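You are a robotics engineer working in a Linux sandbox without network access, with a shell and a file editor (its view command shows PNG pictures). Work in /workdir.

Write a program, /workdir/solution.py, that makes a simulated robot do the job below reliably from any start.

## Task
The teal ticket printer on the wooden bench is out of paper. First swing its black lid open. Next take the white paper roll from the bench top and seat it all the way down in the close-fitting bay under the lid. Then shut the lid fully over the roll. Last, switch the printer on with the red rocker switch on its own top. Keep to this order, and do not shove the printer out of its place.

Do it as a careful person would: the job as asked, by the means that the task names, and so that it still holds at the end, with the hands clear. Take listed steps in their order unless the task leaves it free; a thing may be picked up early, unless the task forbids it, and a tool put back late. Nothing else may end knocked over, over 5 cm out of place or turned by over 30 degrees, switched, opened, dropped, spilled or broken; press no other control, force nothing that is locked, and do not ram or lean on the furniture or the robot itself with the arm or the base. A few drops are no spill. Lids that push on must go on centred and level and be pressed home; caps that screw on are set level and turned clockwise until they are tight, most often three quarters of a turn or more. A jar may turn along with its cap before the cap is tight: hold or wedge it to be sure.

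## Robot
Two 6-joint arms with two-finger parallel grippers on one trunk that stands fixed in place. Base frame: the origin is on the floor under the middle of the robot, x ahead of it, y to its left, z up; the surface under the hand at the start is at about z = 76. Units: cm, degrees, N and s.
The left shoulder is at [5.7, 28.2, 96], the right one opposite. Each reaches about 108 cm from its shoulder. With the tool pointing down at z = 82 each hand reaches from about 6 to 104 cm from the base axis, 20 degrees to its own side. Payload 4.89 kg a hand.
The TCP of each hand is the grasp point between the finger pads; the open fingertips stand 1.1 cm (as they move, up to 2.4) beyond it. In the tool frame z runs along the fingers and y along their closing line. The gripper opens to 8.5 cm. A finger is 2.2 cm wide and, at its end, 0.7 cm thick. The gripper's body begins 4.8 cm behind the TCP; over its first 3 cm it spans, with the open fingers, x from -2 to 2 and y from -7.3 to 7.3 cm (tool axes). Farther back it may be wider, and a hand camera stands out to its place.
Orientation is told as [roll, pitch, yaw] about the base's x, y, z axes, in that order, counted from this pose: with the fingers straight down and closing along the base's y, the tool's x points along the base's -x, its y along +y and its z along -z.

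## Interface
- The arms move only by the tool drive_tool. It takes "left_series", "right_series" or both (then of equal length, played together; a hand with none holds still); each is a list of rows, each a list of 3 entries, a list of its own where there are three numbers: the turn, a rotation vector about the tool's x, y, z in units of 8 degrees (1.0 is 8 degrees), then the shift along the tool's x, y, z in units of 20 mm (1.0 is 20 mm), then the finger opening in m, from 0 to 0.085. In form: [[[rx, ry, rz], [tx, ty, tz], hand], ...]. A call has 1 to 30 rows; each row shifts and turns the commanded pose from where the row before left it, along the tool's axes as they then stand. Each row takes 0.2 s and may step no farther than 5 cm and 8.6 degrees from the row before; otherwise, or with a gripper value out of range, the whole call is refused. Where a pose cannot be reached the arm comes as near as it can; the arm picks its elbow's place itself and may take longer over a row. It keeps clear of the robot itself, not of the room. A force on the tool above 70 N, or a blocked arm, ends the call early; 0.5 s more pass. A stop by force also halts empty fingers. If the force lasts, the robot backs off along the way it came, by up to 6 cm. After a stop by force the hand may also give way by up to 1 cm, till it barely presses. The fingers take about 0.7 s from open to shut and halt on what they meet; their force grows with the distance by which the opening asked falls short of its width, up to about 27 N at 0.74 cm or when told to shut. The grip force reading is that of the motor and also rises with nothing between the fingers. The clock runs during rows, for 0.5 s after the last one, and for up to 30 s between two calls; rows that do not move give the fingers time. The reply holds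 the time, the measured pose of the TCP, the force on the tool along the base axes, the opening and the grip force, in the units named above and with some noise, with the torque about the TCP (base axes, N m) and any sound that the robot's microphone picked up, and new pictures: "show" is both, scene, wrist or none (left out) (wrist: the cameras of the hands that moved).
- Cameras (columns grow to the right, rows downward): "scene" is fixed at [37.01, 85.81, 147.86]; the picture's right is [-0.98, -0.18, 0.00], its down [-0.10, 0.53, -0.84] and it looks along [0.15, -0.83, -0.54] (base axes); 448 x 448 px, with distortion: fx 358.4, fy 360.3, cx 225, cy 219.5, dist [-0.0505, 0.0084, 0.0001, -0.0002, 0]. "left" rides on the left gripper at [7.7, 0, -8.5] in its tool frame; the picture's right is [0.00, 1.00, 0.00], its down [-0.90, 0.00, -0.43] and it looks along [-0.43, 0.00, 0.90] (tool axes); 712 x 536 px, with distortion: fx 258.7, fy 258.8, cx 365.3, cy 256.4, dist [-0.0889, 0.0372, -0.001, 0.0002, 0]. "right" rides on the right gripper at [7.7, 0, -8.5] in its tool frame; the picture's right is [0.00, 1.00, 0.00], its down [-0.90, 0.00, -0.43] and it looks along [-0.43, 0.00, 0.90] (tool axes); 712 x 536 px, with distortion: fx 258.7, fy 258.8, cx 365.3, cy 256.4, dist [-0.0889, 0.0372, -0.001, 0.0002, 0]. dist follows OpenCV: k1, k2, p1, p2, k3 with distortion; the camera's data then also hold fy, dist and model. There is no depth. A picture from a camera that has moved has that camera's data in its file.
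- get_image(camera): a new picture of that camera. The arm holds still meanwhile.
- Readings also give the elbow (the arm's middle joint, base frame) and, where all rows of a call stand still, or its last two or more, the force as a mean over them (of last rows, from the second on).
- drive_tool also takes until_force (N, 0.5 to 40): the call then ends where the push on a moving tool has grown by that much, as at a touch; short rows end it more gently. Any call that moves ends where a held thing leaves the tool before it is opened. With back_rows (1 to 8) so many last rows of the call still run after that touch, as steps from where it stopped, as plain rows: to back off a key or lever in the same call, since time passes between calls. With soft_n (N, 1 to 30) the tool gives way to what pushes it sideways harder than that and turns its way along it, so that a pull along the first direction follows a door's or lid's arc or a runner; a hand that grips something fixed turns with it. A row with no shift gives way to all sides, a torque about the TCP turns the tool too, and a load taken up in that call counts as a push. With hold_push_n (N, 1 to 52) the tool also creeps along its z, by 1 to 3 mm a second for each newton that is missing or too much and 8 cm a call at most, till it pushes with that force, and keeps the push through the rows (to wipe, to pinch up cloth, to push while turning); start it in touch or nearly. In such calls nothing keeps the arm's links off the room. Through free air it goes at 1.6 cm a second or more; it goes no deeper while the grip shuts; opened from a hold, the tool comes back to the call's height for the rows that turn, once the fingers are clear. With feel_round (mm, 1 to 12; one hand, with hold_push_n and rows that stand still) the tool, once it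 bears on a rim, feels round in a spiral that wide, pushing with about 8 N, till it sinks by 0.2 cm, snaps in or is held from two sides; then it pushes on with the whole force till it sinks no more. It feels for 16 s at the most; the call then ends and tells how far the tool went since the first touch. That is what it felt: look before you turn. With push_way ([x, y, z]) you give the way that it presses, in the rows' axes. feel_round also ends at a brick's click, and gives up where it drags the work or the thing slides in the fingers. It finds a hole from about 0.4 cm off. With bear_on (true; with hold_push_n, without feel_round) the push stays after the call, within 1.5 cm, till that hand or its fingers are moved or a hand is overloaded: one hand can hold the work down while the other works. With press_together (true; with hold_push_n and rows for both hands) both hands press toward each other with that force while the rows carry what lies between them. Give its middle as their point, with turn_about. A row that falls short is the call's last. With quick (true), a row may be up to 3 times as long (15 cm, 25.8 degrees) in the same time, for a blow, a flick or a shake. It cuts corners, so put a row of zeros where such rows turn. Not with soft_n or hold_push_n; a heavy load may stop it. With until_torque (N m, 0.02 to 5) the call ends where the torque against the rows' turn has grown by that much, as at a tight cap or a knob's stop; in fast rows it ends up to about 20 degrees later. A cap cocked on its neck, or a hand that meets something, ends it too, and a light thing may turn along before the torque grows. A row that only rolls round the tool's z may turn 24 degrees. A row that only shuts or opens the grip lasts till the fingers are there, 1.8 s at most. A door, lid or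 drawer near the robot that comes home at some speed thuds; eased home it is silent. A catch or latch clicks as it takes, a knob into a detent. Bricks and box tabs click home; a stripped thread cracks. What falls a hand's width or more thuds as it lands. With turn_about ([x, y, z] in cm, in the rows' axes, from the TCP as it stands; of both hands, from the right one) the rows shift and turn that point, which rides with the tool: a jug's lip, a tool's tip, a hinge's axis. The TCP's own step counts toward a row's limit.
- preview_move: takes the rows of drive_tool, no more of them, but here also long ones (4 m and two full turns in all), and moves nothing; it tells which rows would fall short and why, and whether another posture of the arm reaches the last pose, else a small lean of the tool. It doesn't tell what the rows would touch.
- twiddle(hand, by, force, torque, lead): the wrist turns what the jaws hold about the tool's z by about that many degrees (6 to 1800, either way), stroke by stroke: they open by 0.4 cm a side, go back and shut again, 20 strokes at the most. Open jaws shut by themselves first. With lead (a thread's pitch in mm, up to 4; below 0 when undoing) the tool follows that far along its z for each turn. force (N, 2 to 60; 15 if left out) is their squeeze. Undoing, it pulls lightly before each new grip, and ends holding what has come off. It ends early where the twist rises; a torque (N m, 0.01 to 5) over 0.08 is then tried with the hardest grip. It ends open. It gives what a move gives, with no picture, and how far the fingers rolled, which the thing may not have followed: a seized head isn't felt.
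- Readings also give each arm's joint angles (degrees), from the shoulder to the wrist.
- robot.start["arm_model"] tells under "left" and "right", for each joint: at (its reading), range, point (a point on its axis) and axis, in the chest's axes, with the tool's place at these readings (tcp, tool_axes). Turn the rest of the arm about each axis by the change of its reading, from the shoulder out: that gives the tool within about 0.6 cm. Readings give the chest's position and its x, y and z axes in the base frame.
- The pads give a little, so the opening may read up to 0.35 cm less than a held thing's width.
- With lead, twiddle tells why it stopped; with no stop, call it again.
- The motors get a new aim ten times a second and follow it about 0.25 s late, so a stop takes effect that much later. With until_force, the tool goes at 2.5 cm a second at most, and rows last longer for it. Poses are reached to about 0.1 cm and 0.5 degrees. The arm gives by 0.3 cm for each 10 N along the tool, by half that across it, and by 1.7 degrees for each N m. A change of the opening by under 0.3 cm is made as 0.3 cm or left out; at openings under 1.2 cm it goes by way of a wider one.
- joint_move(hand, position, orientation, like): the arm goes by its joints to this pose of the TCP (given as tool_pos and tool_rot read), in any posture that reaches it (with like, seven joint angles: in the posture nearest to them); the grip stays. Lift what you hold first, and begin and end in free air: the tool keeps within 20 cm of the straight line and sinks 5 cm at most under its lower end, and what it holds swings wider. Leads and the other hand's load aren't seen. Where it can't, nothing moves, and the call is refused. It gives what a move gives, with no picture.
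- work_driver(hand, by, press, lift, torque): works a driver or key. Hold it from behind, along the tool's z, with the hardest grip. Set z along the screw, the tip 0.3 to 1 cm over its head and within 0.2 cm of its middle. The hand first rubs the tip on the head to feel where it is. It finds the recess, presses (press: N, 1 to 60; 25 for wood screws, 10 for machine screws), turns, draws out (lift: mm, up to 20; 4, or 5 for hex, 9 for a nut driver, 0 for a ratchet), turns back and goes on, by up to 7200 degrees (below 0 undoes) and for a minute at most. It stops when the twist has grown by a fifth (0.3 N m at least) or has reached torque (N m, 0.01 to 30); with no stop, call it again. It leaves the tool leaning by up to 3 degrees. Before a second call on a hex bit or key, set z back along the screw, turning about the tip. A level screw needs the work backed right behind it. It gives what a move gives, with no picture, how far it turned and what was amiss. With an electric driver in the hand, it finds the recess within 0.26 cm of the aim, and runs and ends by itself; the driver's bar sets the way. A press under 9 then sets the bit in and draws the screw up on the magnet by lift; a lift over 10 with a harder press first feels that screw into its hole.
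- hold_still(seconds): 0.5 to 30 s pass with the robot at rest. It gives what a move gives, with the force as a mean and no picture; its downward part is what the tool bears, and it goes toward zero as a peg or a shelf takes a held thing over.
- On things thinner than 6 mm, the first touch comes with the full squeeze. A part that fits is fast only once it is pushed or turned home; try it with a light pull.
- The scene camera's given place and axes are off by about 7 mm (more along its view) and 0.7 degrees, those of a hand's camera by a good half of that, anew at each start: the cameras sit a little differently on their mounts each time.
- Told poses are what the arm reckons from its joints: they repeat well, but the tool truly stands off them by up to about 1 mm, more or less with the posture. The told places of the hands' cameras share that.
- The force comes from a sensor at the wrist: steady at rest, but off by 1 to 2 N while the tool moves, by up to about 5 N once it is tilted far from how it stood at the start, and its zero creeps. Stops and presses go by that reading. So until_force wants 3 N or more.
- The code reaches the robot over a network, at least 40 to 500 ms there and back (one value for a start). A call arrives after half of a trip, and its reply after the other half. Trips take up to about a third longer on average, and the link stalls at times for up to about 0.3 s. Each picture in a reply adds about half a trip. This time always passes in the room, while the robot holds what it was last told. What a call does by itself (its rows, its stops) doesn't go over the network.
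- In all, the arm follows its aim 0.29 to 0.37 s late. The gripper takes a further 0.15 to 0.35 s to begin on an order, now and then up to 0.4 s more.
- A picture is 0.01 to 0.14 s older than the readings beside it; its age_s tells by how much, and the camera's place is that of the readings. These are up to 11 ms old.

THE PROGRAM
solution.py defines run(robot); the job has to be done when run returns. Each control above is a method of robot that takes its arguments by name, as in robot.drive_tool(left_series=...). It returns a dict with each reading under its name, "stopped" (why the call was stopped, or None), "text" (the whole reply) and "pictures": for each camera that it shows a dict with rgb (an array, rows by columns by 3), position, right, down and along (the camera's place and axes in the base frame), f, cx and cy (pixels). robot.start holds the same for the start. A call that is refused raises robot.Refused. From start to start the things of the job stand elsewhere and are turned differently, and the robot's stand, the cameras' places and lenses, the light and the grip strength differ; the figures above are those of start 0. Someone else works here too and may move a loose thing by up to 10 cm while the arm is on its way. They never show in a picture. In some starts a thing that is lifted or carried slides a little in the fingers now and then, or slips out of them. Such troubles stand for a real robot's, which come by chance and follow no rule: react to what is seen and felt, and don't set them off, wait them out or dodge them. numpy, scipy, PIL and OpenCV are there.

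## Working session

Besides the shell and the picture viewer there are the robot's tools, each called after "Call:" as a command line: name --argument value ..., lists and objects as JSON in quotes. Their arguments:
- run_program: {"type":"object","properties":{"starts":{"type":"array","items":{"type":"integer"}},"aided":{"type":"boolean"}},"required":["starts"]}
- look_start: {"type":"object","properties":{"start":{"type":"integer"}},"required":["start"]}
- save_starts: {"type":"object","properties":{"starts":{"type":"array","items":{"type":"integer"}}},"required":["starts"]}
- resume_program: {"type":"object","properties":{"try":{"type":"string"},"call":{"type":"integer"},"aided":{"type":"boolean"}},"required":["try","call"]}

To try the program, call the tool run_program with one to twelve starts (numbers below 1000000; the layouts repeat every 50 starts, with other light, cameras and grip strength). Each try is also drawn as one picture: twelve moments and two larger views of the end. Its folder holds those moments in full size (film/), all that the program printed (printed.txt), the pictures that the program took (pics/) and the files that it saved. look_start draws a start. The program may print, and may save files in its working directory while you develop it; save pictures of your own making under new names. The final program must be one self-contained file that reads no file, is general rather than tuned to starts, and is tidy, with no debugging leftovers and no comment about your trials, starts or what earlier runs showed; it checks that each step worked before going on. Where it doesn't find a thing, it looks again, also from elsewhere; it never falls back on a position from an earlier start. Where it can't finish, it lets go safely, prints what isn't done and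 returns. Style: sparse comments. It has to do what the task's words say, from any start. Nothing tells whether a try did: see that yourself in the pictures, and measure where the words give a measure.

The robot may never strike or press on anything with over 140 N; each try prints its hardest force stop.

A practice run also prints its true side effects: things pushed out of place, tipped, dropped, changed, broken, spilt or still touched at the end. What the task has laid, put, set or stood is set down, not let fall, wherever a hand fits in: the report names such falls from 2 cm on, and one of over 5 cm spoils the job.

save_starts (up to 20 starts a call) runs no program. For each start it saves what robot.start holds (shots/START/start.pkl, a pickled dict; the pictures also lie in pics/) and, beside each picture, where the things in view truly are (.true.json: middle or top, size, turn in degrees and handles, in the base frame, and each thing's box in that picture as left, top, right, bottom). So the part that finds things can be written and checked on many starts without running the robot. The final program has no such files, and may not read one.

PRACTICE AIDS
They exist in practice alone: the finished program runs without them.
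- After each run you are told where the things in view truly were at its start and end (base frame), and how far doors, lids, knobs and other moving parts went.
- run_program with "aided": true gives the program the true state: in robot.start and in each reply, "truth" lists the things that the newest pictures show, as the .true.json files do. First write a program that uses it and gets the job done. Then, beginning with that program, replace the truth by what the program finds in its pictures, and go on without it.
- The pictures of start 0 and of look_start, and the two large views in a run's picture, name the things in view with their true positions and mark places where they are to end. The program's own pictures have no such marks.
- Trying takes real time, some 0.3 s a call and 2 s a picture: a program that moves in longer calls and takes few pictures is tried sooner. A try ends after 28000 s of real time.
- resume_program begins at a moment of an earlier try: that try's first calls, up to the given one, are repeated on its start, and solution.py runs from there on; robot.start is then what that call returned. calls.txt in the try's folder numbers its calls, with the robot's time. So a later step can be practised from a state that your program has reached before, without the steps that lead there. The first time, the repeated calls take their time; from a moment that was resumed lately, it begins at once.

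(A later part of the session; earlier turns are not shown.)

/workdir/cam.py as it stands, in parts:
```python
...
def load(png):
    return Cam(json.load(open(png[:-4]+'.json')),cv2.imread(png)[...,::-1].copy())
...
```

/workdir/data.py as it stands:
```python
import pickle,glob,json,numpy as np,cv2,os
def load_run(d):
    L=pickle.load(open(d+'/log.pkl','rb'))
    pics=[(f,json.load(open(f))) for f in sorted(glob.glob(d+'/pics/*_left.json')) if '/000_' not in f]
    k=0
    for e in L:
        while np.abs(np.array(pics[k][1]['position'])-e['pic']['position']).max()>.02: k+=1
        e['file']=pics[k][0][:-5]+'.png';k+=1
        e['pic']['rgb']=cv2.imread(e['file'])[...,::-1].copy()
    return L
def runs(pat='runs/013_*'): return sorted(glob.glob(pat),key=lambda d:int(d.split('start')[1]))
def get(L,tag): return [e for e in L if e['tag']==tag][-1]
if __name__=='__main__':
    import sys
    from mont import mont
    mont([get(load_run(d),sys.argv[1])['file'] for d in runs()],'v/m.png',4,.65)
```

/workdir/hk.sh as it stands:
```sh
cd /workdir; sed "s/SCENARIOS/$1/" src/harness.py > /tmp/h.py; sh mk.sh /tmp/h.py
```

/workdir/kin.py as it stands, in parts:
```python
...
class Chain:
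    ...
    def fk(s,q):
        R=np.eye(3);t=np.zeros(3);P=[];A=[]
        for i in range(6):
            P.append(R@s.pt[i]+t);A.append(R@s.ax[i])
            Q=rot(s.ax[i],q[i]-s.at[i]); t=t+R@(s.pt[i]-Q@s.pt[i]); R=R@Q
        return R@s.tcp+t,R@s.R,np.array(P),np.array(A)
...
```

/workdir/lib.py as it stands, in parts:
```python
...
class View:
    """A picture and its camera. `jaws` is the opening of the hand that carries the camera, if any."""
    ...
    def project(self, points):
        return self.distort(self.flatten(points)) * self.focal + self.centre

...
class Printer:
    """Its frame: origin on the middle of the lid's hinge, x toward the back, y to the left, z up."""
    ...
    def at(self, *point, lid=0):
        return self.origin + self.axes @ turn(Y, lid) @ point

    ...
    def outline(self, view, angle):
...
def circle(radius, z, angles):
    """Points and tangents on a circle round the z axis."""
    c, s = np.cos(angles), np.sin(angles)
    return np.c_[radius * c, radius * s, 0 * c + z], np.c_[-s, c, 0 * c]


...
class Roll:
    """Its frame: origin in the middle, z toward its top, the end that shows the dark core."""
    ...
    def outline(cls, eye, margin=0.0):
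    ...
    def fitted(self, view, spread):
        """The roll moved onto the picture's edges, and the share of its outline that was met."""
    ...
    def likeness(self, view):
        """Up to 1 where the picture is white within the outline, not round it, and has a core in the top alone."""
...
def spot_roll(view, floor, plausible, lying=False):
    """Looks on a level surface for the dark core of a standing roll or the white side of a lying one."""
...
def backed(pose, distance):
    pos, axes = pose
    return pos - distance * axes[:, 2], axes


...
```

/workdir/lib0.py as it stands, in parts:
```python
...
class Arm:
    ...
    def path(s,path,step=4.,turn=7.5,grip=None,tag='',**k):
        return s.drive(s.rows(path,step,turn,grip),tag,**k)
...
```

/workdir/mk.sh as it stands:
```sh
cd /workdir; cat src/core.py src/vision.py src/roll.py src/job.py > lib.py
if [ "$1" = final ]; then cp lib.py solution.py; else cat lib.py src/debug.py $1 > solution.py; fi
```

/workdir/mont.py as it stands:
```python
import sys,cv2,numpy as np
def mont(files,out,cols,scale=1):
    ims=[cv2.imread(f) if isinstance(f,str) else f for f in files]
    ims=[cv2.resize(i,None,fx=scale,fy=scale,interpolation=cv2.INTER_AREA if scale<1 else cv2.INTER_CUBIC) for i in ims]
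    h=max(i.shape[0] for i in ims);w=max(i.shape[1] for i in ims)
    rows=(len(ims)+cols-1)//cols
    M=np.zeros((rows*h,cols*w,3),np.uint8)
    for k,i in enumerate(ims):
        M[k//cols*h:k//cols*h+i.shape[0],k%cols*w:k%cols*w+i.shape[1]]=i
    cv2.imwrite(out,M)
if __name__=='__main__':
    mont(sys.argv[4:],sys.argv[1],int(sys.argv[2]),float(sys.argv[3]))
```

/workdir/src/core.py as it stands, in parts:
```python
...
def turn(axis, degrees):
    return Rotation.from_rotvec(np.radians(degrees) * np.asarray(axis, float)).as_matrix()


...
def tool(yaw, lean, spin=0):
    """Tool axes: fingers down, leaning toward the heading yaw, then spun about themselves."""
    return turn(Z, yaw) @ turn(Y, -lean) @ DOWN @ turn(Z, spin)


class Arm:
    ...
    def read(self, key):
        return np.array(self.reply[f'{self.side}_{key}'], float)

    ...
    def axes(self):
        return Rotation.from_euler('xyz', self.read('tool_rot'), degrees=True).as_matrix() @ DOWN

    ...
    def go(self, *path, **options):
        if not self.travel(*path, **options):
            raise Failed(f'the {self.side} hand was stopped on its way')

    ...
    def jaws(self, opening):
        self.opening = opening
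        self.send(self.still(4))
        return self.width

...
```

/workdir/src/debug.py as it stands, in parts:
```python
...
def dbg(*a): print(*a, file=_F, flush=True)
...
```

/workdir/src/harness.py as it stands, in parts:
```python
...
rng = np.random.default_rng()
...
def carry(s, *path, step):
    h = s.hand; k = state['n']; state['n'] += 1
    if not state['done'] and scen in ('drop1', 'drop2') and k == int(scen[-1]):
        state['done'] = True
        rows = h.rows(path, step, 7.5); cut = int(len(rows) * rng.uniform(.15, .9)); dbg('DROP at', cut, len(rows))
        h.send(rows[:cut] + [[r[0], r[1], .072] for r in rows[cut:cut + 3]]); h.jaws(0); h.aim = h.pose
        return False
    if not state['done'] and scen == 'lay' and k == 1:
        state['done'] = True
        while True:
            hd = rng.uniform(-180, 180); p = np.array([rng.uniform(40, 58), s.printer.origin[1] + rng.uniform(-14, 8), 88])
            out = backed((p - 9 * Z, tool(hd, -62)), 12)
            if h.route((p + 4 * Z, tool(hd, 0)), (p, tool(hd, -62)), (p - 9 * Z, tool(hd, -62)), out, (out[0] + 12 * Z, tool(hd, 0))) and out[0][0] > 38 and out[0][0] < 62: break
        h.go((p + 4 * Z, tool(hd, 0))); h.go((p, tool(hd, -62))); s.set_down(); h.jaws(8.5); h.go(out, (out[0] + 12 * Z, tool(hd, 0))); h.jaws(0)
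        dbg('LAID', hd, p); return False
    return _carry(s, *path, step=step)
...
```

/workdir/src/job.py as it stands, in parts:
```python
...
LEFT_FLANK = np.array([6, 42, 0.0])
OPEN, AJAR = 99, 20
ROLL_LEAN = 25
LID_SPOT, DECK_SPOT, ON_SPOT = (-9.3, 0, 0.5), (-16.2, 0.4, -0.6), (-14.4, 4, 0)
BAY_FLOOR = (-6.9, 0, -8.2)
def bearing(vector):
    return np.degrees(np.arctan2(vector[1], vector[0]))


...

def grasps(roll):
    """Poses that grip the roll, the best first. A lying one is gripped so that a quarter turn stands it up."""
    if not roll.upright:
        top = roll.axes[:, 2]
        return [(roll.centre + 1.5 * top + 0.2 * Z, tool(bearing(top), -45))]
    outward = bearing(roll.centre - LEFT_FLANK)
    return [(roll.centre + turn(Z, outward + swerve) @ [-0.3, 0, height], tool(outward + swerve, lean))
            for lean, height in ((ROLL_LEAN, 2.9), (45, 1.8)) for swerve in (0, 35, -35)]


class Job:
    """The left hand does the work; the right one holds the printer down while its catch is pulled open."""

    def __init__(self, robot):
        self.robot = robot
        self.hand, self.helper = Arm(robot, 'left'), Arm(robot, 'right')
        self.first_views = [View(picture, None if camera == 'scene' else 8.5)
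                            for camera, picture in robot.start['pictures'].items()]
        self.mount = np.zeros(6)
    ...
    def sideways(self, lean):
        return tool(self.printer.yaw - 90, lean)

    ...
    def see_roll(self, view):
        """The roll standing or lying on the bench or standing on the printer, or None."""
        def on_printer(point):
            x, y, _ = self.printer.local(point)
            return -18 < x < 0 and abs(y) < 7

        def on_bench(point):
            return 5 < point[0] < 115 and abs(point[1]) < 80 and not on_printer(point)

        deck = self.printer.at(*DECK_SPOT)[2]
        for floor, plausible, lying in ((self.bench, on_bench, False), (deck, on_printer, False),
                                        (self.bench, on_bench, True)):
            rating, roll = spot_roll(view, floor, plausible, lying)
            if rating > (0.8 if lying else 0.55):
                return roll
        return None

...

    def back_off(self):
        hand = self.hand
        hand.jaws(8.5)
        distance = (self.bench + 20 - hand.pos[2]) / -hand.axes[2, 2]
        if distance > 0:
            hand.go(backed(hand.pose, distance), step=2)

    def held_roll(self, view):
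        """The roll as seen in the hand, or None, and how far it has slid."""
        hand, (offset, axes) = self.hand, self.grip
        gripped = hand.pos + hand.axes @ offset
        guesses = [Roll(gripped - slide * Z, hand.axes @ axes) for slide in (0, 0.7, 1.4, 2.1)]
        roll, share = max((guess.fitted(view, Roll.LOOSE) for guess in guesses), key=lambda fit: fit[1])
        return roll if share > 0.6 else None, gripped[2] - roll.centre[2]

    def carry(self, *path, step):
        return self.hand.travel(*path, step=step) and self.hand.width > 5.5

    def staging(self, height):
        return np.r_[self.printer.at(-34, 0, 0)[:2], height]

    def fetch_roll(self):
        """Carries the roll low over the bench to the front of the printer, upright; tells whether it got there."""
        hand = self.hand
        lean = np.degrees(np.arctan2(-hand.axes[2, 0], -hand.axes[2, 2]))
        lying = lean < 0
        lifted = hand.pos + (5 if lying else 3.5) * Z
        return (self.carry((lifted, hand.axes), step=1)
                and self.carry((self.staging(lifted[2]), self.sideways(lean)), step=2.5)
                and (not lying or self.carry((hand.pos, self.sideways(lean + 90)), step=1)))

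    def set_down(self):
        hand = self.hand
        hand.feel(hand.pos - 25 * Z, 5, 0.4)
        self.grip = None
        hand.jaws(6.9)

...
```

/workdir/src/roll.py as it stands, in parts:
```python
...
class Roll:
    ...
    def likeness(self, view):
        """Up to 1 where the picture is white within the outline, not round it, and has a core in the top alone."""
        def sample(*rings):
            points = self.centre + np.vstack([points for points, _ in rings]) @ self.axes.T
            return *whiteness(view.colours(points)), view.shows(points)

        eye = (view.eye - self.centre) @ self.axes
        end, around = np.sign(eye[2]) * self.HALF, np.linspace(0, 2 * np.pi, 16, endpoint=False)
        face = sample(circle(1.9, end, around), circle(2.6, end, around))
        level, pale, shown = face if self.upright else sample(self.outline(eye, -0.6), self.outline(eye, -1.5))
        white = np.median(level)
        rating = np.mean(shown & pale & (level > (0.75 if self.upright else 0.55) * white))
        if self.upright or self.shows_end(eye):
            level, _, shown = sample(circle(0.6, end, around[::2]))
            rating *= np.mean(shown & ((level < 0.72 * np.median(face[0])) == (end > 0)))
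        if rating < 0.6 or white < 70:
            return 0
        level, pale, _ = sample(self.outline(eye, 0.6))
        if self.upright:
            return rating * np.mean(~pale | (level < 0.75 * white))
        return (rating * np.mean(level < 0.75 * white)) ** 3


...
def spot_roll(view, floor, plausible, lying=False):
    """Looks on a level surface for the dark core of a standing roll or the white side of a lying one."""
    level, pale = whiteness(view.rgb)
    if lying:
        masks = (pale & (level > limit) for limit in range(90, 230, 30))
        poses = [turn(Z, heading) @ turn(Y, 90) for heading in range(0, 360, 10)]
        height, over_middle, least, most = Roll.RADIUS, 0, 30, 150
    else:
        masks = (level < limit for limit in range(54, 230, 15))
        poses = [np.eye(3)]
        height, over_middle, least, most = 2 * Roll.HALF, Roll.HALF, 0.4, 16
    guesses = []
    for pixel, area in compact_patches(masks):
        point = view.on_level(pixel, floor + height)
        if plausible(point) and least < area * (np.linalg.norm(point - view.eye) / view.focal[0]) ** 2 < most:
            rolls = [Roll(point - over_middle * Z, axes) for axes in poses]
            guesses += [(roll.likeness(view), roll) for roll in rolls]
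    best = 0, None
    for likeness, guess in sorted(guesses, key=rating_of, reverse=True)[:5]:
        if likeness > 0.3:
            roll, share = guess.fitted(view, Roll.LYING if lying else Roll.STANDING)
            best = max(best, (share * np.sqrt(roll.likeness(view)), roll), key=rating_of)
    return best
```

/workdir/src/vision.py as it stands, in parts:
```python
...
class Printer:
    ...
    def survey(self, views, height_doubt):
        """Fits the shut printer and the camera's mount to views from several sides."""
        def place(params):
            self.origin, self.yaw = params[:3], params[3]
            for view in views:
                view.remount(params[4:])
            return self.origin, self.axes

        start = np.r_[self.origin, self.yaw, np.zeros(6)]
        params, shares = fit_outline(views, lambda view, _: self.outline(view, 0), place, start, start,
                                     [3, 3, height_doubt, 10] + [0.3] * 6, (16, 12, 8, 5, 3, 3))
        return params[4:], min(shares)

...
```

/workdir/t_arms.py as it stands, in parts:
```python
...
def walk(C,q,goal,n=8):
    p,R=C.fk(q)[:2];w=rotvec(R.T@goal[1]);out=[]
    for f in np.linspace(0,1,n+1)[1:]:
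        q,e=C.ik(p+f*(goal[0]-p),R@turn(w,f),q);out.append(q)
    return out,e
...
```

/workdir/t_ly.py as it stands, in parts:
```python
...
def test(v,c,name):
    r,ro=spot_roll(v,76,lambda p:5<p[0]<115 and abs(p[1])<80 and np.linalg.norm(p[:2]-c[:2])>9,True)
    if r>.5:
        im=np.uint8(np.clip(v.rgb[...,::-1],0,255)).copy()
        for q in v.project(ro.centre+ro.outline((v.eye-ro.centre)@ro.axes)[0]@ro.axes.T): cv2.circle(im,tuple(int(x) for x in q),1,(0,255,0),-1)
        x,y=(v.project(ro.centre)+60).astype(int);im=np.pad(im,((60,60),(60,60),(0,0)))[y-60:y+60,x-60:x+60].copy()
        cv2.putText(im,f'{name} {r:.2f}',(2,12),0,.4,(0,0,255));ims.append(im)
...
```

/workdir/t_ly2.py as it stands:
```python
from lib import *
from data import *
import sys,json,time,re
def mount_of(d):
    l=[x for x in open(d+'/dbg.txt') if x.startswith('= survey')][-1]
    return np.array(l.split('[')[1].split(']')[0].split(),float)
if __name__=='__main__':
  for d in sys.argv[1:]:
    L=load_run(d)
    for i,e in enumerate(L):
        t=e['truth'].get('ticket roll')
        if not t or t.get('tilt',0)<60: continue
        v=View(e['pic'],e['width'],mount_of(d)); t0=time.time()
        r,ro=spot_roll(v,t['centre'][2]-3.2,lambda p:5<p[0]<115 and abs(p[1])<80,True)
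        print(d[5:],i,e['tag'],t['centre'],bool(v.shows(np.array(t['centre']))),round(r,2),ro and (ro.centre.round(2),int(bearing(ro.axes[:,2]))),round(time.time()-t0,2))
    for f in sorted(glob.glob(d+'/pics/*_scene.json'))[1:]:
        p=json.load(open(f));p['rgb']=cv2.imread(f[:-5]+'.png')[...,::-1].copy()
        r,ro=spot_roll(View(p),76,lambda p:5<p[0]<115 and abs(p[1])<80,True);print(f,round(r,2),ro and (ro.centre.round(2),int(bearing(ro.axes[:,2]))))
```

```bash
cd /workdir && python - <<'E'
s=open('src/vision.py').read()
s=s.replace('''                                     [3, 3, height_doubt, 10] + [0.3] * 6, (16, 12, 8, 5, 3, 3))''','''                                     [3, 3, height_doubt, 10, 0.4, 0.4, 0.7, 0.3, 0.3, 0.3],
                                     (60, 48, 36, 28, 28, 20, 14, 9, 5, 3, 3))''')
open('src/vision.py','w').write(s)
E
for s in 84 86; do echo == $s; sed -n '/LAID/,$p' runs/021_start$s/dbg.txt | cut -c1-190; tail -n 8 runs/021_start$s/calls.txt | cut -c1-200; done
```

```text
== 84
LAID -36.71930269156792 [47.92  9.22 88.  ]
= fetch_roll False 
  l 110.3 jaws<grip_roll p=[56.38, 2.83, 96.72] F=[0.3, -0.6, 0.1] w=0.0 e=[ 0.01 -0.01  0.  ]   
  l 112.8 jaws<back_off p=[56.38, 2.83, 96.72] F=[0.2, -0.7, 0.1] w=8.53 e=[ 0.01 -0.01  0.  ]   
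PIC 8 load_roll {'printer lid': ([95.7, 21.6, 91.5], 98.7), 'ticket roll': ([45.5, 11.1, 79.2], 91), 'printer switch': ([79.1, 21.1, 85.0], 9.0)}
  l 118.1 inspect<load_roll p=[80.26, 17.38, 103.31] F=[0.4, -1.4, -1.1] w=8.53 e=[-0.04  0.11 -0.11]   
PIC 9 inspect<load_roll {'printer lid': ([95.7, 21.6, 91.5], 98.7), 'ticket roll': ([45.5, 11.1, 79.2], 91), 'printer switch': ([79.1, 21.1, 85.0], 9.0)}
= track 1.00 Printer[94.73 21.22 85.42] 15.32
= inspect 97 
= is_seated False 
  l 122.2 load_roll p=[80.25, 17.23, 98.47] F=[0.5, -0.6, -0.7] w=8.53 e=[-0.01 -0.02  0.05]   
= spot_roll (0, None) 
= spot_roll (0, None) 
= spot_roll (0.50, Roll[ 51.88 -12.26  79.21][ 0.05 -1.   -0.  ]) 
= spot_roll (0, None) 
= spot_roll (0, None) 
= spot_roll (0, None) 
  r 124.8 views_around<find_roll p=[47.95, -12.06, 156.02] F=[2.6, 2.0, -0.9] w=0.0 e=[-0.05 -0.06  0.02]   
= spot_roll (0, None) 
= spot_roll (0, None) 
= spot_roll (0.58, Roll[ 51.97 -13.23  79.22][-1.   -0.03  0.  ]) 
  l 128.6 views_around<find_roll p=[50.0, 20.07, 109.94] F=[0.9, -0.7, -0.9] w=8.53 e=[ 0.    0.07 -0.06]   
PIC 10 views_around<find_roll {'printer lid': ([95.7, 21.6, 91.5], 98.7), 'ticket roll': ([45.5, 11.1, 79.2], 91), 'printer switch': ([79.1, 21.1, 85.0], 9.0)}
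= spot_roll (0.49, Roll[112.26   9.84  79.42][0. 0. 1.]) 
= spot_roll (0, None) 
= spot_roll (1.00, Roll[45.45 10.92 79.21][-0.79  0.61 -0.  ]) 
= find_roll Roll[45.45 10.92 79.21][-0.79  0.61 -0.  ] 
  l 131.0 jaws<let_go p=[50.02, 20.07, 109.94] F=[0.7, -0.4, -0.8] w=8.53 e=[0.02 0.   0.  ]   
95 124.8 s get_image
96 125.4 s preview_move
97 125.5 s preview_move
98 128.6 s drive_tool
99 128.7 s get_image
100 129.4 s preview_move
101 129.5 s preview_move
102 131.0 s drive_tool
== 86
LAID -177.71560810483388 [55.12 12.09 88.  ]
= fetch_roll False 
  l 112.7 jaws<grip_roll p=[44.56, 11.68, 96.55] F=[0.4, -0.1, -0.7] w=0.0 e=[ 0.    0.01 -0.02]   ['hardest press of base, trunk or arm so far: 70 N', 'stops so far: 1']
  l 115.0 jaws<back_off p=[44.56, 11.68, 96.55] F=[0.4, -0.2, -0.5] w=8.53 e=[ 0.    0.01 -0.02]   ['hardest press of base, trunk or arm so far: 70 N', 'stops so far: 1']
PIC 8 load_roll {'printer lid': ([100.7, 11.5, 91.5], 98.6), 'ticket roll': ([58.1, 12.5, 79.2], 91), 'printer switch': ([84.1, 11.1, 85.0], 9.0)}
  l 121.8 inspect<load_roll p=[85.3, 7.28, 103.35] F=[-0.5, -0.4, -1.3] w=8.53 e=[ 0.03  0.02 -0.08]   ['hardest press of base, trunk or arm so far: 70 N', 'stops so far: 1']
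PIC 9 inspect<load_roll {'printer lid': ([100.7, 11.5, 91.5], 98.6), 'ticket roll': ([58.1, 12.5, 79.2], 91), 'printer switch': ([84.1, 11.1, 85.0], 9.0)}
= track 1.00 Printer[99.73 11.23 85.43] 15.34
= inspect 97 
= is_seated False 
  l 126.0 load_roll p=[85.28, 7.26, 98.37] F=[1.4, 0.0, 0.9] w=8.53 e=[ 0.01 -0.   -0.06]   ['hardest press of base, trunk or arm so far: 70 N', 'stops so far: 1']
= spot_roll (0, None) 
= spot_roll (0, None) 
= spot_roll (0.44, Roll[58.6  12.45 79.24][1.   0.03 0.  ]) 
= spot_roll (0, None) 
= spot_roll (0, None) 
= spot_roll (0, None) 
  r 128.3 views_around<find_roll p=[48.0, -12.0, 156.0] F=[2.2, 1.9, 1.1] w=0.0 e=[0. 0. 0.]   ['hardest press of base, trunk or arm so far: 70 N', 'stops so far: 1']
= spot_roll (0.33, Roll[ 58.37 -36.87  79.43][0. 0. 1.]) 
= spot_roll (0, None) 
= spot_roll (0.98, Roll[56.64 15.02 79.22][ 0.99  0.16 -0.  ]) 
= find_roll Roll[56.64 15.02 79.22][ 0.99  0.16 -0.  ] 
  l 133.1 pick_roll<load_roll p=[70.75, 17.32, 92.16] F=[1.3, -0.3, -0.3] w=8.53 e=[0.05 0.07 0.01]   ['hardest press of base, trunk or arm so far: 70 N', 'stops so far: 1']
PIC 10 pick_roll<load_roll {'printer lid': ([100.7, 11.5, 91.5], 98.6), 'ticket roll': ([58.1, 12.5, 79.2], 91), 'printer switch': ([84.1, 11.1, 85.0], 9.0)}
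= fit (Roll[56.7  15.11 79.22][ 0.98  0.21 -0.  ], 0.14)
= spot_roll (0, None) 
= spot_roll (0, None) 
= spot_roll (0.40, Roll[56.4  12.03 79.23][-0.06  1.    0.  ]) 
= pick_roll False 
  l 135.3 jaws<back_off p=[70.76, 17.31, 92.17] F=[1.1, 0.0, -0.3] w=8.53 e=[ 0.01 -0.01  0.01]   ['hardest press of base, trunk or arm so far: 70 N', 'stops so far: 1']
  l 137.1 jaws<let_go p=[70.75, 17.31, 92.17] F=[1.0, 0.3, 0.4] w=8.53 e=[-0.01  0.    0.  ]   ['hardest press of base, trunk or arm so far: 70 N', 'stops so far: 1']
  l 142.0 feel<let_go p=[70.57, 17.34, 101.68] F=[1.0, 0.0, -0.7] w=8.53 e=[0. 0. 0.] 10  ['left hand out of reach, approached as far as the arm can: row 21 (row 21: joint 3 at its end (1 is
94 129.2 s preview_move
95 133.1 s drive_tool
96 133.2 s get_image
97 135.3 s drive_tool
98 135.4 s preview_move
99 135.5 s preview_move
100 137.1 s drive_tool
101 142.0 s drive_tool
```

```bash
cd /workdir && cat > /tmp/t.py <<'E'
import sys; sys.path.insert(0,'/workdir')
from t_ly2 import *
from mont import mont
ims=[]
for d,ii in (('runs/021_start86',(8,10)),('runs/021_start84',(8,10))):
  L=load_run(d)
  for i in ii:
    e=L[i];v=View(e['pic'],e['width'],mount_of(d))
    r,ro=spot_roll(v,76,lambda p:5<p[0]<115 and abs(p[1])<80,True)
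    im=np.uint8(np.clip(v.rgb[...,::-1],0,255)).copy()
    if ro:
      print(r,ro.fitted(v,Roll.LYING)[1],ro.likeness(v))
      eye=(v.eye-ro.centre)@ro.axes
      for q in v.project(ro.centre+ro.outline(eye)[0]@ro.axes.T): cv2.circle(im,tuple(int(x) for x in q),1,(0,255,0),-1)
    ims.append(im)
mont(ims,'v/m.png',2,1)
E
python /tmp/t.py; sed -n '/= pick_roll True/,/LAID/p' runs/021_start86/dbg.txt | cut -c1-260
```

```text
0.2556088074354014 0.40384615384615385 0.4006080998499638
0.3755545885511376 0.44642857142857145 0.6542978650990673
0.47512579595318716 0.59375 0.6403390318772112
0.9821428571428571 0.9821428571428571 1.0
= pick_roll True 
  l 88.7 fetch_roll<load_roll p=[34.12, -11.34, 85.94] F=[1.8, -0.8, -1.6] w=6.29 e=[ 0.11 -0.03  0.  ]   
  l 93.2 fetch_roll<load_roll p=[55.03, 12.07, 92.02] F=[-0.3, 0.0, -2.0] w=6.29 e=[-0.09 -0.02  0.02]   
  l 96.2 fetch_roll<load_roll p=[55.14, 12.15, 87.96] F=[0.1, -2.6, -3.3] w=6.29 e=[ 0.02  0.06 -0.04]   
  l 101.3 feel<set_down p=[55.35, 12.17, 80.23] F=[0.4, -2.9, -3.2] w=6.29 e=[0. 0. 0.] 5 stopped in row 23 (left hand): the arm was blocked (forearm on something outside); the commanded pose is now the measured one ['the left forearm leant on something, up to
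  l 103.0 jaws<set_down p=[55.35, 12.18, 80.24] F=[0.5, -2.3, -1.5] w=6.92 e=[0.   0.01 0.01]   ['the left forearm leant on something, up to 15 N', 'hardest press of base, trunk or arm so far: 70 N', 'stops so far: 1']
= set_down None 
  l 105.0 jaws<fetch_roll p=[55.35, 12.17, 80.24] F=[0.3, -2.7, -1.7] w=8.53 e=[0.   0.   0.01]   ['the left forearm leant on something, up to 5 N', 'hardest press of base, trunk or arm so far: 70 N', 'stops so far: 1']
  l 108.6 fetch_roll<load_roll p=[44.56, 11.67, 96.57] F=[0.6, 0.0, -0.9] w=8.53 e=[ 0.03  0.   -0.06]   ['hardest press of base, trunk or arm so far: 70 N', 'stops so far: 1']
  l 111.2 jaws<fetch_roll p=[44.56, 11.68, 96.55] F=[0.2, 0.1, -0.5] w=0.0 e=[ 0.    0.01 -0.02]   ['hardest press of base, trunk or arm so far: 70 N', 'stops so far: 1']
LAID -177.71560810483388 [55.12 12.09 88.  ]
```

View /workdir/v/m.png

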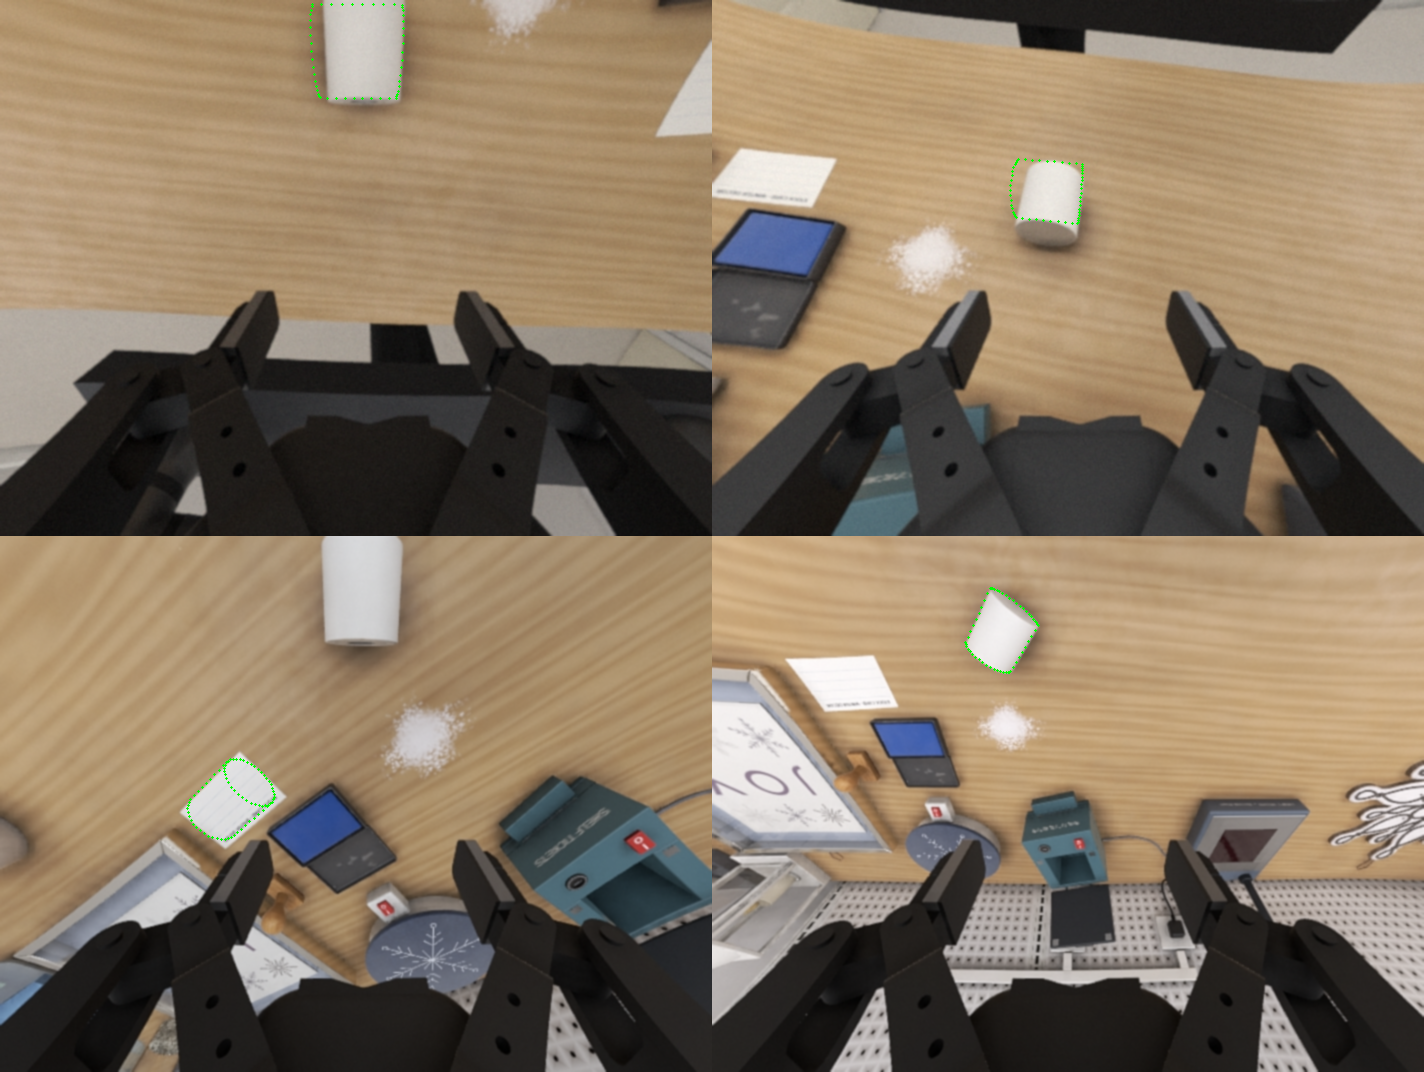

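```bash
cd /workdir && python - <<'E'
s=open('src/roll.py').read()
s=s.replace('''        level, pale, shown = face if self.upright else sample(self.outline(eye, -0.6), self.outline(eye, -1.5))
        white = np.median(level)
        rating = np.mean(shown & pale & (level > (0.75 if self.upright else 0.55) * white))
''','''        near = np.arctan2(eye[1], eye[0]) + np.array([-0.6, 0, 0.6])
        level, pale, shown = face if self.upright else sample(*(circle(self.RADIUS, z, near) for z in (-2.4, 0, 2.4)))
        white = np.median(level)
        rating = np.mean(shown & pale & (level > 0.75 * white))
''')
s=s.replace("range(0, 360, 10)]","range(0, 360, 20)]").replace("reverse=True)[:5]:","reverse=True)[:20 if lying else 5]:")
open('src/roll.py','w').write(s)
E
sh mk.sh; python t_ly2.py runs/020_start80 runs/021_start8[46]; sed -i 's/if r>.5:/if r>.65:/' t_ly.py; time python t_ly.py; cat t_arms.py
cat > /tmp/k.py <<'E'
import sys; sys.path.insert(0,'/workdir')
from t_arms import *
st=pickle.load(open('shots/77/start.pkl','rb'));L=Chain(st,'left')
for h in [(94.8,11.2),(94.8,26.2),(99.8,11.2),(99.8,26.2)]:
  p=Printer([*h,85.4],15);s=p.at(-34,0,0);s[2]=80.4
  for a in (55,70,90):
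    q=walk(L,L.at,(s+8*Z,tool(15,35)))[0][-1];o=[]
    for pose in ((s+5*Z,tool(15+a,35)),(s,tool(15+a,35)),backed((s,tool(15+a,35)),18),(s+5*Z,tool(15+a,-55)),(s,tool(15+a,-55)),backed((s,tool(15+a,-55)),8)):
        P,e=walk(L,q,pose);q=P[-1];o.append(f'e{e:.1f} q7={q[5]:.0f} elb={q[2]:.0f} w1z={L.fk(q)[2][3][2]-76:.0f}')
    print(h,a,' | '.join(o))
E
python /tmp/k.py
```

```text
020_start80 8 load_roll [40.2, 6.5, 79.2] True 1.0 (array([40.31,  6.4 , 79.21]), 53) 0.33
020_start80 9 inspect<load_roll [40.2, 6.5, 79.2] False 0 None 0.07
020_start80 10 views_around<find_roll [40.2, 6.5, 79.2] True 0.87 (array([40.26,  6.42, 79.2 ]), 53) 0.35
020_start80 11 views_around<find_roll [40.2, 6.5, 79.2] True 1.0 (array([40.25,  6.39, 79.2 ]), -126) 0.33
020_start80 12 views_around<find_roll [40.2, 6.5, 79.2] False 0 None 0.1
020_start80 13 views_around<find_roll [40.2, 6.5, 79.2] False 0.12 (array([ 51.75, -13.72,  79.2 ]), 2) 0.12
020_start80 14 views_around<find_roll [40.2, 6.5, 79.2] False 0 None 0.08
020_start80 15 views_around<find_roll [40.2, 6.5, 79.2] False 0 None 0.1
runs/020_start80/pics/111_scene.json 0.99 (array([40.47,  7.71, 79.19]), -127)
021_start84 8 load_roll [45.5, 11.1, 79.2] True 0.31 (array([58.97,  8.63, 79.2 ]), 125) 0.38
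021_start84 9 inspect<load_roll [45.5, 11.1, 79.2] False 0 None 0.06
021_start84 10 views_around<find_roll [45.5, 11.1, 79.2] True 1.0 (array([45.45, 10.92, 79.2 ]), 142) 0.3
runs/021_start84/pics/114_scene.json 0.68 (array([ 52.76, -13.11,  79.2 ]), 0)
021_start86 8 load_roll [58.1, 12.5, 79.2] True 0.26 (array([58.3 , 12.17, 79.2 ]), -98) 0.17
021_start86 9 inspect<load_roll [58.1, 12.5, 79.2] False 0 None 0.1
021_start86 10 pick_roll<load_roll [58.1, 12.5, 79.2] True 0.99 (array([58.07, 12.41, 79.19]), -177) 0.29
runs/021_start86/pics/112_scene.json 0.96 (array([56.62, 15.01, 79.2 ]), 8)
7
from lib import *
from kin import Chain
from shots import *
from scipy.spatial.distance import cdist
def body(C,q):
    t,R,P,A=C.fk(q);seg=lambda a,b,r,n=8:[(*p,r) for p in np.linspace(a,b,n)]
    el=P[2]+A[1]*((P[1]-P[2])@A[1]);w3=t-24.2*R[:,2]
    return np.array(seg(P[1],el,6.5)+seg(el,P[2],6.5,3)+seg(P[2],P[3],5.5)+seg(P[3],P[4],6,3)+seg(P[4],w3,6,3)+seg(w3+5*R[:,2]*-1,t-8*R[:,2],5)+seg(t+R@[0,-5,-6],t+R@[0,5,-6],2.8,3)+seg(t+R@[0,-4,0],t+R@[0,4,0],2,3)+[(*(t+R@[7.7,0,-8.5]),3.5)])
def gap(a,b): return (cdist(a[:,:3],b[:,:3])-a[:,3:]-b[:,3]).min()
def walk(C,q,goal,n=8):
    p,R=C.fk(q)[:2];w=rotvec(R.T@goal[1]);out=[]
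    for f in np.linspace(0,1,n+1)[1:]:
        q,e=C.ik(p+f*(goal[0]-p),R@turn(w,f),q);out.append(q)
    return out,e
if __name__=='__main__':
    import sys
    st=pickle.load(open('shots/77/start.pkl','rb'));L,R=Chain(st,'left'),Chain(st,'right')
    qs=walk(R,R.at,STANDBY)[0][-1]
    for name,pk in dict(now=PARKED,a=(np.array([40,-45,150.]),tool(0,40)),b=(np.array([35,-60,135.]),tool(-20,15)),c=(np.array([25,-70,135.]),tool(-40,10)),d=(np.array([50,-45,150.]),tool(0,55))).items():
        path,e=walk(R,qs,pk);B=body(R,path[-1]);print(name,'err',round(e,2),path[-1].round(),'lowest',min((lambda b:(b[8:,2]-b[8:,3]).min())(body(R,q)) for q in path).round())
        hub=np.array([80,12,98.4]),tool(-75,15);qh=q=walk(L,L.at,hub)[0][-1];o=[]
        for pos,yaw,lean in LOOKOUTS:
            P,e=walk(L,q,(np.array(pos,float),tool(yaw,lean)));q=P[-1];o.append(round(min(gap(body(L,x),B) for x in P)))
        print('  lookouts',o);o=[]
        for c in [(25,5),(25,-20),(25,-42),(25,-52),(38,-20),(38,-42),(38,-52),(51,-20),(51,-38),(58,-40)]:
            g=grasps(Roll([*c,79.4]))[0];P,e=walk(L,qh,backed(g,18));P2,e=walk(L,P[-1],g,3);o.append(f'{c}:{min(gap(body(L,x),B) for x in P+P2):.0f}'+('!' if e>.1 else ''))
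        print('  rolls',*o)
    worst=[]
    for s,st,T in shots():
        if s%50 not in HINGE: continue
        L,R=Chain(st,'left'),Chain(st,'right');pr=Printer(HINGE[s%50],15);B=body(R,R.at);path=walk(R,R.at,STANDBY,4)[0];S=body(R,path[-1]);q=L.at;g0=g1=99
        for pose in[(pr.at(-17,0,11),tool(15,10)),(pr.at(-10,-3,9),tool(-75,15)),(pr.at(-18,0,11),tool(15,15,180)),(pr.at(-15,0,18),tool(15,25,180))]:
            P,e=walk(L,q,pose,4);q=P[-1];g0=min(g0,*(gap(body(L,x),B) for x in P));g1=min(g1,*(gap(body(L,x),S) for x in P))
        worst.append((g0,g1,min(gap(body(L,L.at),body(R,x)) for x in path),gap(body(L,L.at),B)))
    print('right at start / at standby / on its way / both at start',np.min(worst,0).round(1))
(94.8, 11.2) 55 e0.0 q7=108 elb=78 w1z=31 | e0.0 q7=108 elb=80 w1z=26 | e0.0 q7=117 elb=59 w1z=42 | e0.0 q7=68 elb=94 w1z=26 | e0.0 q7=68 elb=95 w1z=21 | e0.0 q7=59 elb=92 w1z=27
(94.8, 11.2) 70 e0.0 q7=124 elb=70 w1z=32 | e0.0 q7=124 elb=72 w1z=27 | e0.0 q7=131 elb=41 w1z=43 | e0.0 q7=92 elb=105 w1z=23 | e0.0 q7=92 elb=105 w1z=18 | e0.0 q7=81 elb=107 w1z=24
(94.8, 11.2) 90 e0.0 q7=143 elb=59 w1z=34 | e0.0 q7=143 elb=61 w1z=29 | e4.8 q7=147 elb=2 w1z=40 | e0.0 q7=126 elb=114 w1z=18 | e0.0 q7=126 elb=114 w1z=13 | e0.0 q7=116 elb=121 w1z=19
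(94.8, 26.2) 55 e0.0 q7=95 elb=99 w1z=30 | e0.0 q7=95 elb=100 w1z=25 | e0.0 q7=106 elb=86 w1z=41 | e0.0 q7=49 elb=98 w1z=29 | e0.0 q7=49 elb=99 w1z=24 | e0.0 q7=42 elb=93 w1z=29
(94.8, 26.2) 70 e0.0 q7=112 elb=92 w1z=31 | e0.0 q7=112 elb=93 w1z=26 | e0.0 q7=121 elb=73 w1z=42 | e0.0 q7=67 elb=109 w1z=26 | e0.0 q7=67 elb=110 w1z=21 | e0.0 q7=58 elb=108 w1z=27
(94.8, 26.2) 90 e0.0 q7=132 elb=82 w1z=33 | e0.0 q7=132 elb=84 w1z=28 | e0.0 q7=139 elb=56 w1z=43 | e0.0 q7=100 elb=122 w1z=22 | e0.0 q7=100 elb=122 w1z=17 | e0.0 q7=87 elb=126 w1z=23
(99.8, 11.2) 55 e0.0 q7=106 elb=70 w1z=31 | e0.0 q7=106 elb=72 w1z=26 | e0.0 q7=114 elb=50 w1z=41 | e0.0 q7=67 elb=84 w1z=26 | e0.0 q7=67 elb=85 w1z=21 | e0.0 q7=59 elb=82 w1z=27
(99.8, 11.2) 70 e0.0 q7=122 elb=61 w1z=32 | e0.0 q7=122 elb=62 w1z=27 | e0.0 q7=129 elb=26 w1z=43 | e0.0 q7=91 elb=96 w1z=23 | e0.0 q7=91 elb=97 w1z=18 | e0.0 q7=81 elb=98 w1z=24
(99.8, 11.2) 90 e0.0 q7=141 elb=48 w1z=34 | e0.0 q7=141 elb=50 w1z=29 | e81.3 q7=147 elb=2 w1z=-12 | e52.9 q7=125 elb=132 w1z=9 | e50.9 q7=125 elb=128 w1z=5 | e53.7 q7=116 elb=140 w1z=11
(99.8, 26.2) 55 e0.0 q7=93 elb=91 w1z=30 | e0.0 q7=93 elb=93 w1z=25 | e0.0 q7=103 elb=79 w1z=40 | e0.0 q7=49 elb=88 w1z=29 | e0.0 q7=49 elb=89 w1z=24 | e0.0 q7=43 elb=83 w1z=29
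(99.8, 26.2) 70 e0.0 q7=110 elb=83 w1z=31 | e0.0 q7=110 elb=85 w1z=26 | e0.0 q7=119 elb=64 w1z=42 | e0.0 q7=68 elb=101 w1z=26 | e0.0 q7=68 elb=101 w1z=21 | e0.0 q7=59 elb=99 w1z=27
(99.8, 26.2) 90 e0.0 q7=131 elb=73 w1z=33 | e0.0 q7=131 elb=75 w1z=28 | e0.0 q7=137 elb=43 w1z=43 | e0.0 q7=102 elb=114 w1z=22 | e0.0 q7=102 elb=114 w1z=17 | e0.0 q7=90 elb=117 w1z=23
real	0m35.905s
user	0m35.855s
sys	0m0.459s
```

View /workdir/v/m.png

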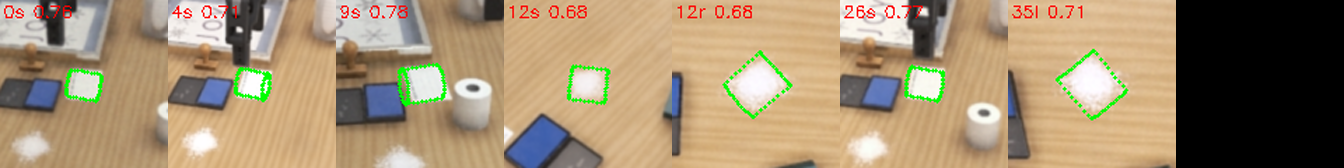

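```bash
cd /workdir && python - <<'E'
s=open('src/job.py').read()
a=s.index('def grasps'); b=s.index('class Job')
s=s[:a]+'''def grasps(roll):
    """Poses that grip the roll, the best first. A lying one is taken by its top, unless that points away."""
    outward = bearing(roll.centre - LEFT_FLANK)
    if roll.upright:
        return [(roll.centre + turn(Z, outward + swerve) @ [-0.3, 0, height], tool(outward + swerve, lean))
                for lean, height in ((ROLL_LEAN, 2.9), (45, 1.8)) for swerve in (0, 35, -35)]
    top = roll.axes[:, 2]
    ends = [top, -top] if top @ turn(Z, outward)[:, 0] < 0.3 else [-top]
    return [(roll.centre + end + 0.3 * Z, tool(bearing(-end), LYING_LEAN)) for end in ends]


'''+s[b:]
s=s.replace("ROLL_LEAN = 25\n","ROLL_LEAN, LYING_LEAN = 25, 35\n").replace("(0.8 if lying else 0.55)","(0.85 if lying else 0.55)")
a=s.index('    def back_off'); b=s.index('    def held_roll')
s=s[:a]+'''    def back_off(self):
        hand = self.hand
        hand.jaws(8.5)
        distance = (self.bench + 20 - hand.pos[2]) / -hand.axes[2, 2]
        if distance > 0:
            pos, axes = backed(hand.pose, min(distance, 9))
            hand.go((pos, axes), (np.r_[pos[:2], self.bench + 20], axes), step=2)

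'''+s[b:]
a=s.index('    def fetch_roll'); b=s.index('    def set_down')
s=s[:a]+'''    def fetch_roll(self):
        """Carries the roll low over the bench to the front of the printer; tells whether it got there, standing.

        One that was lying is stood up there, or, if held by its bottom, laid so that its top can be taken next.
        """
        hand, top = self.hand, self.grip[1][:, 2]
        standing, across = (hand.axes @ top)[2] > 0.7, self.printer.yaw + 60
        lean = np.degrees(np.arccos(-hand.axes[2, 2]))
        lifted = hand.pos + (3.5 if standing else 4.5) * Z
        path = [(self.staging(lifted[2]), self.sideways(lean) if standing else tool(across, lean))]
        if not standing and top[2] < 0:
            path.append((path[0][0], tool(across, lean - 90)))
        return self.carry((lifted, hand.axes), step=1) and self.carry(*path, step=2.5) and standing

'''+s[b:]
open('src/job.py','w').write(s)
s=open('src/harness.py').read()
s=s.replace("hd = rng.uniform(-180, 180);","hd = rng.choice([rng.uniform(-125, -20), rng.uniform(-20, 100)]); ")
s=s.replace("        dbg('LAID'","        dbg('LAID'")
open('src/harness.py','w').write(s)
E
sh hk.sh lay; python -c "import solution"; rm -f dbg.txt
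```

```text
(no output)
```

Call:
run_program --starts '[83,85,87,88]' --aided true

```text
start 83: the program ran to its end; ended at 231 s after 151 calls; force stops 0; side effects: none; picture: runs/022_start83/film.png
truly, at the start (base frame, cm): printer lid middle [88.8, 24.6, 85.4], turned to -0.0 degrees (shut 0.0, open 100.0); ticket roll middle [27.7, -24.7, 79.4], turned -41.0 degrees; printer switch middle [79.0, 26.1, 85.0], turned to 9.0 degrees (shut 9.0, open -9.0); stock card middle [52.5, -10.0, 76.0], turned -87.0 degrees; rubber stamp middle [67.0, -14.5, 79.9], turned 0.0 degrees; print key middle [80.9, 19.4, 84.9], slid to -0.0 (shut 0.0, open 0.2); small glitter penguin middle [34.1, -40.0, 88.6], turned -90.0 degrees
truly, at the end (base frame, cm): printer lid middle [95.7, 26.6, 91.5], turned to 98.4 degrees (shut 0.0, open 100.0); ticket roll middle [62.4, 18.1, 79.2], turned 167.0 degrees; printer roll bay top [88.4, 24.6, 77.2], turned -74.0 degrees; printer switch middle [79.1, 26.1, 85.0], turned to 9.0 degrees (shut 9.0, open -9.0)
truly, parts that move: printer lid turns from 0 (shut) to 100 (open) degrees: -0 at the start, -0 to 98.4 on the way, 98.4 at the end; printer switch turns from 9 (shut) to -9 (open) degrees: 9 at the start, 9 to 9 on the way, 9 at the end; print key slides from 0 (shut) to 2 (open) mm: -0 at the start, -0 to -0 on the way, -0 at the end; turntable switch turns from 9 (shut) to -9 (open) degrees: 9 at the start, 9 to 9 on the way, 9 at the end; turntable plate turns from 0 (shut) to 360 (open) degrees: -0 at the start, -0 to -0 on the way, -0 at the end; price checker switch turns from 9 (shut) to -9 (open) degrees: 9 at the start, 9 to 9 on the way, 9 at the end; right cupboard door turns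 from 0 (shut) to 100 (open) degrees: 0 at the start, 0 to 0 on the way, 0 at the end
Stopped: the roll was not found. Not done: seat the roll, shut the lid, switch the printer on.

start 85: the program ran to its end; ended at 245 s after 139 calls; force stops 0; side effects: none; picture: runs/022_start85/film.png
truly, at the start (base frame, cm): printer lid middle [88.8, 14.6, 85.4], turned to -0.0 degrees (shut 0.0, open 100.0); ticket roll middle [31.6, -33.3, 79.4], turned -117.0 degrees; printer switch middle [79.0, 16.1, 85.0], turned to 9.0 degrees (shut 9.0, open -9.0); stock card middle [52.5, -20.0, 76.0], turned -87.0 degrees; rubber stamp middle [67.0, -24.5, 79.9], turned 0.0 degrees; ink pad middle [65.0, -13.0, 76.8], turned -90.0 degrees; print key middle [80.9, 9.3, 84.9], slid to -0.0 (shut 0.0, open 0.2); small glitter penguin middle [34.1, -50.0, 88.6], turned -90.0 degrees
truly, at the end (base frame, cm): printer lid middle [95.7, 16.5, 91.5], turned to 98.6 degrees (shut 0.0, open 100.0); ticket roll middle [62.2, 8.3, 79.1], turned -15.0 degrees; printer switch middle [79.0, 16.1, 85.0], turned to 9.0 degrees (shut 9.0, open -9.0)
truly, parts that move: printer lid turns from 0 (shut) to 100 (open) degrees: -0 at the start, -0 to 98.8 on the way, 98.6 at the end; printer switch turns from 9 (shut) to -9 (open) degrees: 9 at the start, 9 to 9 on the way, 9 at the end; print key slides from 0 (shut) to 2 (open) mm: -0 at the start, -0 to -0 on the way, -0 at the end; turntable switch turns from 9 (shut) to -9 (open) degrees: 9 at the start, 9 to 9 on the way, 9 at the end; turntable plate turns from 0 (shut) to 360 (open) degrees: -0 at the start, -0 to -0 on the way, -0 at the end; price checker switch turns from 9 (shut) to -9 (open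) degrees: 9 at the start, 9 to 9 on the way, 9 at the end
Stopped: the roll was not found. Not done: seat the roll, shut the lid, switch the printer on.

start 87: the program ran to its end; ended at 227 s after 161 calls; force stops 0; side effects: none; picture: runs/022_start87/film.png
truly, at the start (base frame, cm): printer lid middle [93.8, 14.6, 85.4], turned to -0.0 degrees (shut 0.0, open 100.0); ticket roll middle [46.0, -28.8, 79.4], turned 19.0 degrees; printer switch middle [84.0, 16.1, 85.0], turned to 9.0 degrees (shut 9.0, open -9.0)
truly, at the end (base frame, cm): printer lid middle [100.8, 16.3, 91.5], turned to 98.7 degrees (shut 0.0, open 100.0); ticket roll middle [67.1, 7.8, 79.2], turned 164.0 degrees; printer switch middle [84.1, 16.1, 85.0], turned to 9.0 degrees (shut 9.0, open -9.0)
truly, parts that move: printer lid turns from 0 (shut) to 100 (open) degrees: -0 at the start, -0 to 98.7 on the way, 98.7 at the end; printer switch turns from 9 (shut) to -9 (open) degrees: 9 at the start, 9 to 9 on the way, 9 at the end; print key slides from 0 (shut) to 2 (open) mm: -0 at the start, -0 to -0 on the way, -0 at the end; turntable switch turns from 9 (shut) to -9 (open) degrees: 9 at the start, 9 to 9 on the way, 9 at the end; turntable plate turns from 0 (shut) to 360 (open) degrees: -0 at the start, -0 to -0 on the way, -0 at the end; price checker switch turns from 9 (shut) to -9 (open) degrees: 9 at the start, 9 to 9 on the way, 9 at the end
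Stopped: the roll was not found. Not done: seat the roll, shut the lid, switch the printer on.

start 88: the program ran to its end; ended at 224 s after 161 calls; force stops 0; side effects: none; picture: runs/022_start88/film.png
truly, at the start (base frame, cm): printer lid middle [93.8, 14.6, 85.4], turned to -0.0 degrees (shut 0.0, open 100.0); ticket roll middle [36.6, -24.7, 79.4], turned -179.0 degrees; printer switch middle [84.0, 16.1, 85.0], turned to 9.0 degrees (shut 9.0, open -9.0); stock card middle [57.5, -20.0, 76.0], turned -87.0 degrees; rubber stamp middle [72.0, -24.5, 79.9], turned 0.0 degrees
truly, at the end (base frame, cm): printer lid middle [100.7, 16.5, 91.5], turned to 98.3 degrees (shut 0.0, open 100.0); ticket roll middle [67.1, 8.2, 79.2], turned -14.0 degrees; printer roll bay top [93.4, 14.5, 77.2], turned -75.0 degrees; printer switch middle [84.1, 16.1, 85.0], turned to 9.0 degrees (shut 9.0, open -9.0)
truly, parts that move: printer lid turns from 0 (shut) to 100 (open) degrees: -0 at the start, -0 to 98.5 on the way, 98.3 at the end; printer switch turns from 9 (shut) to -9 (open) degrees: 9 at the start, 9 to 9 on the way, 9 at the end; print key slides from 0 (shut) to 2 (open) mm: -0 at the start, -0 to -0 on the way, -0 at the end; turntable switch turns from 9 (shut) to -9 (open) degrees: 9 at the start, 9 to 9 on the way, 9 at the end; turntable plate turns from 0 (shut) to 360 (open) degrees: -0 at the start, -0 to -0 on the way, -0 at the end; price checker switch turns from 9 (shut) to -9 (open) degrees: 9 at the start, 9 to 9 on the way, 9 at the end
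Stopped: the roll was not found. Not done: seat the roll, shut the lid, switch the printer on.
```

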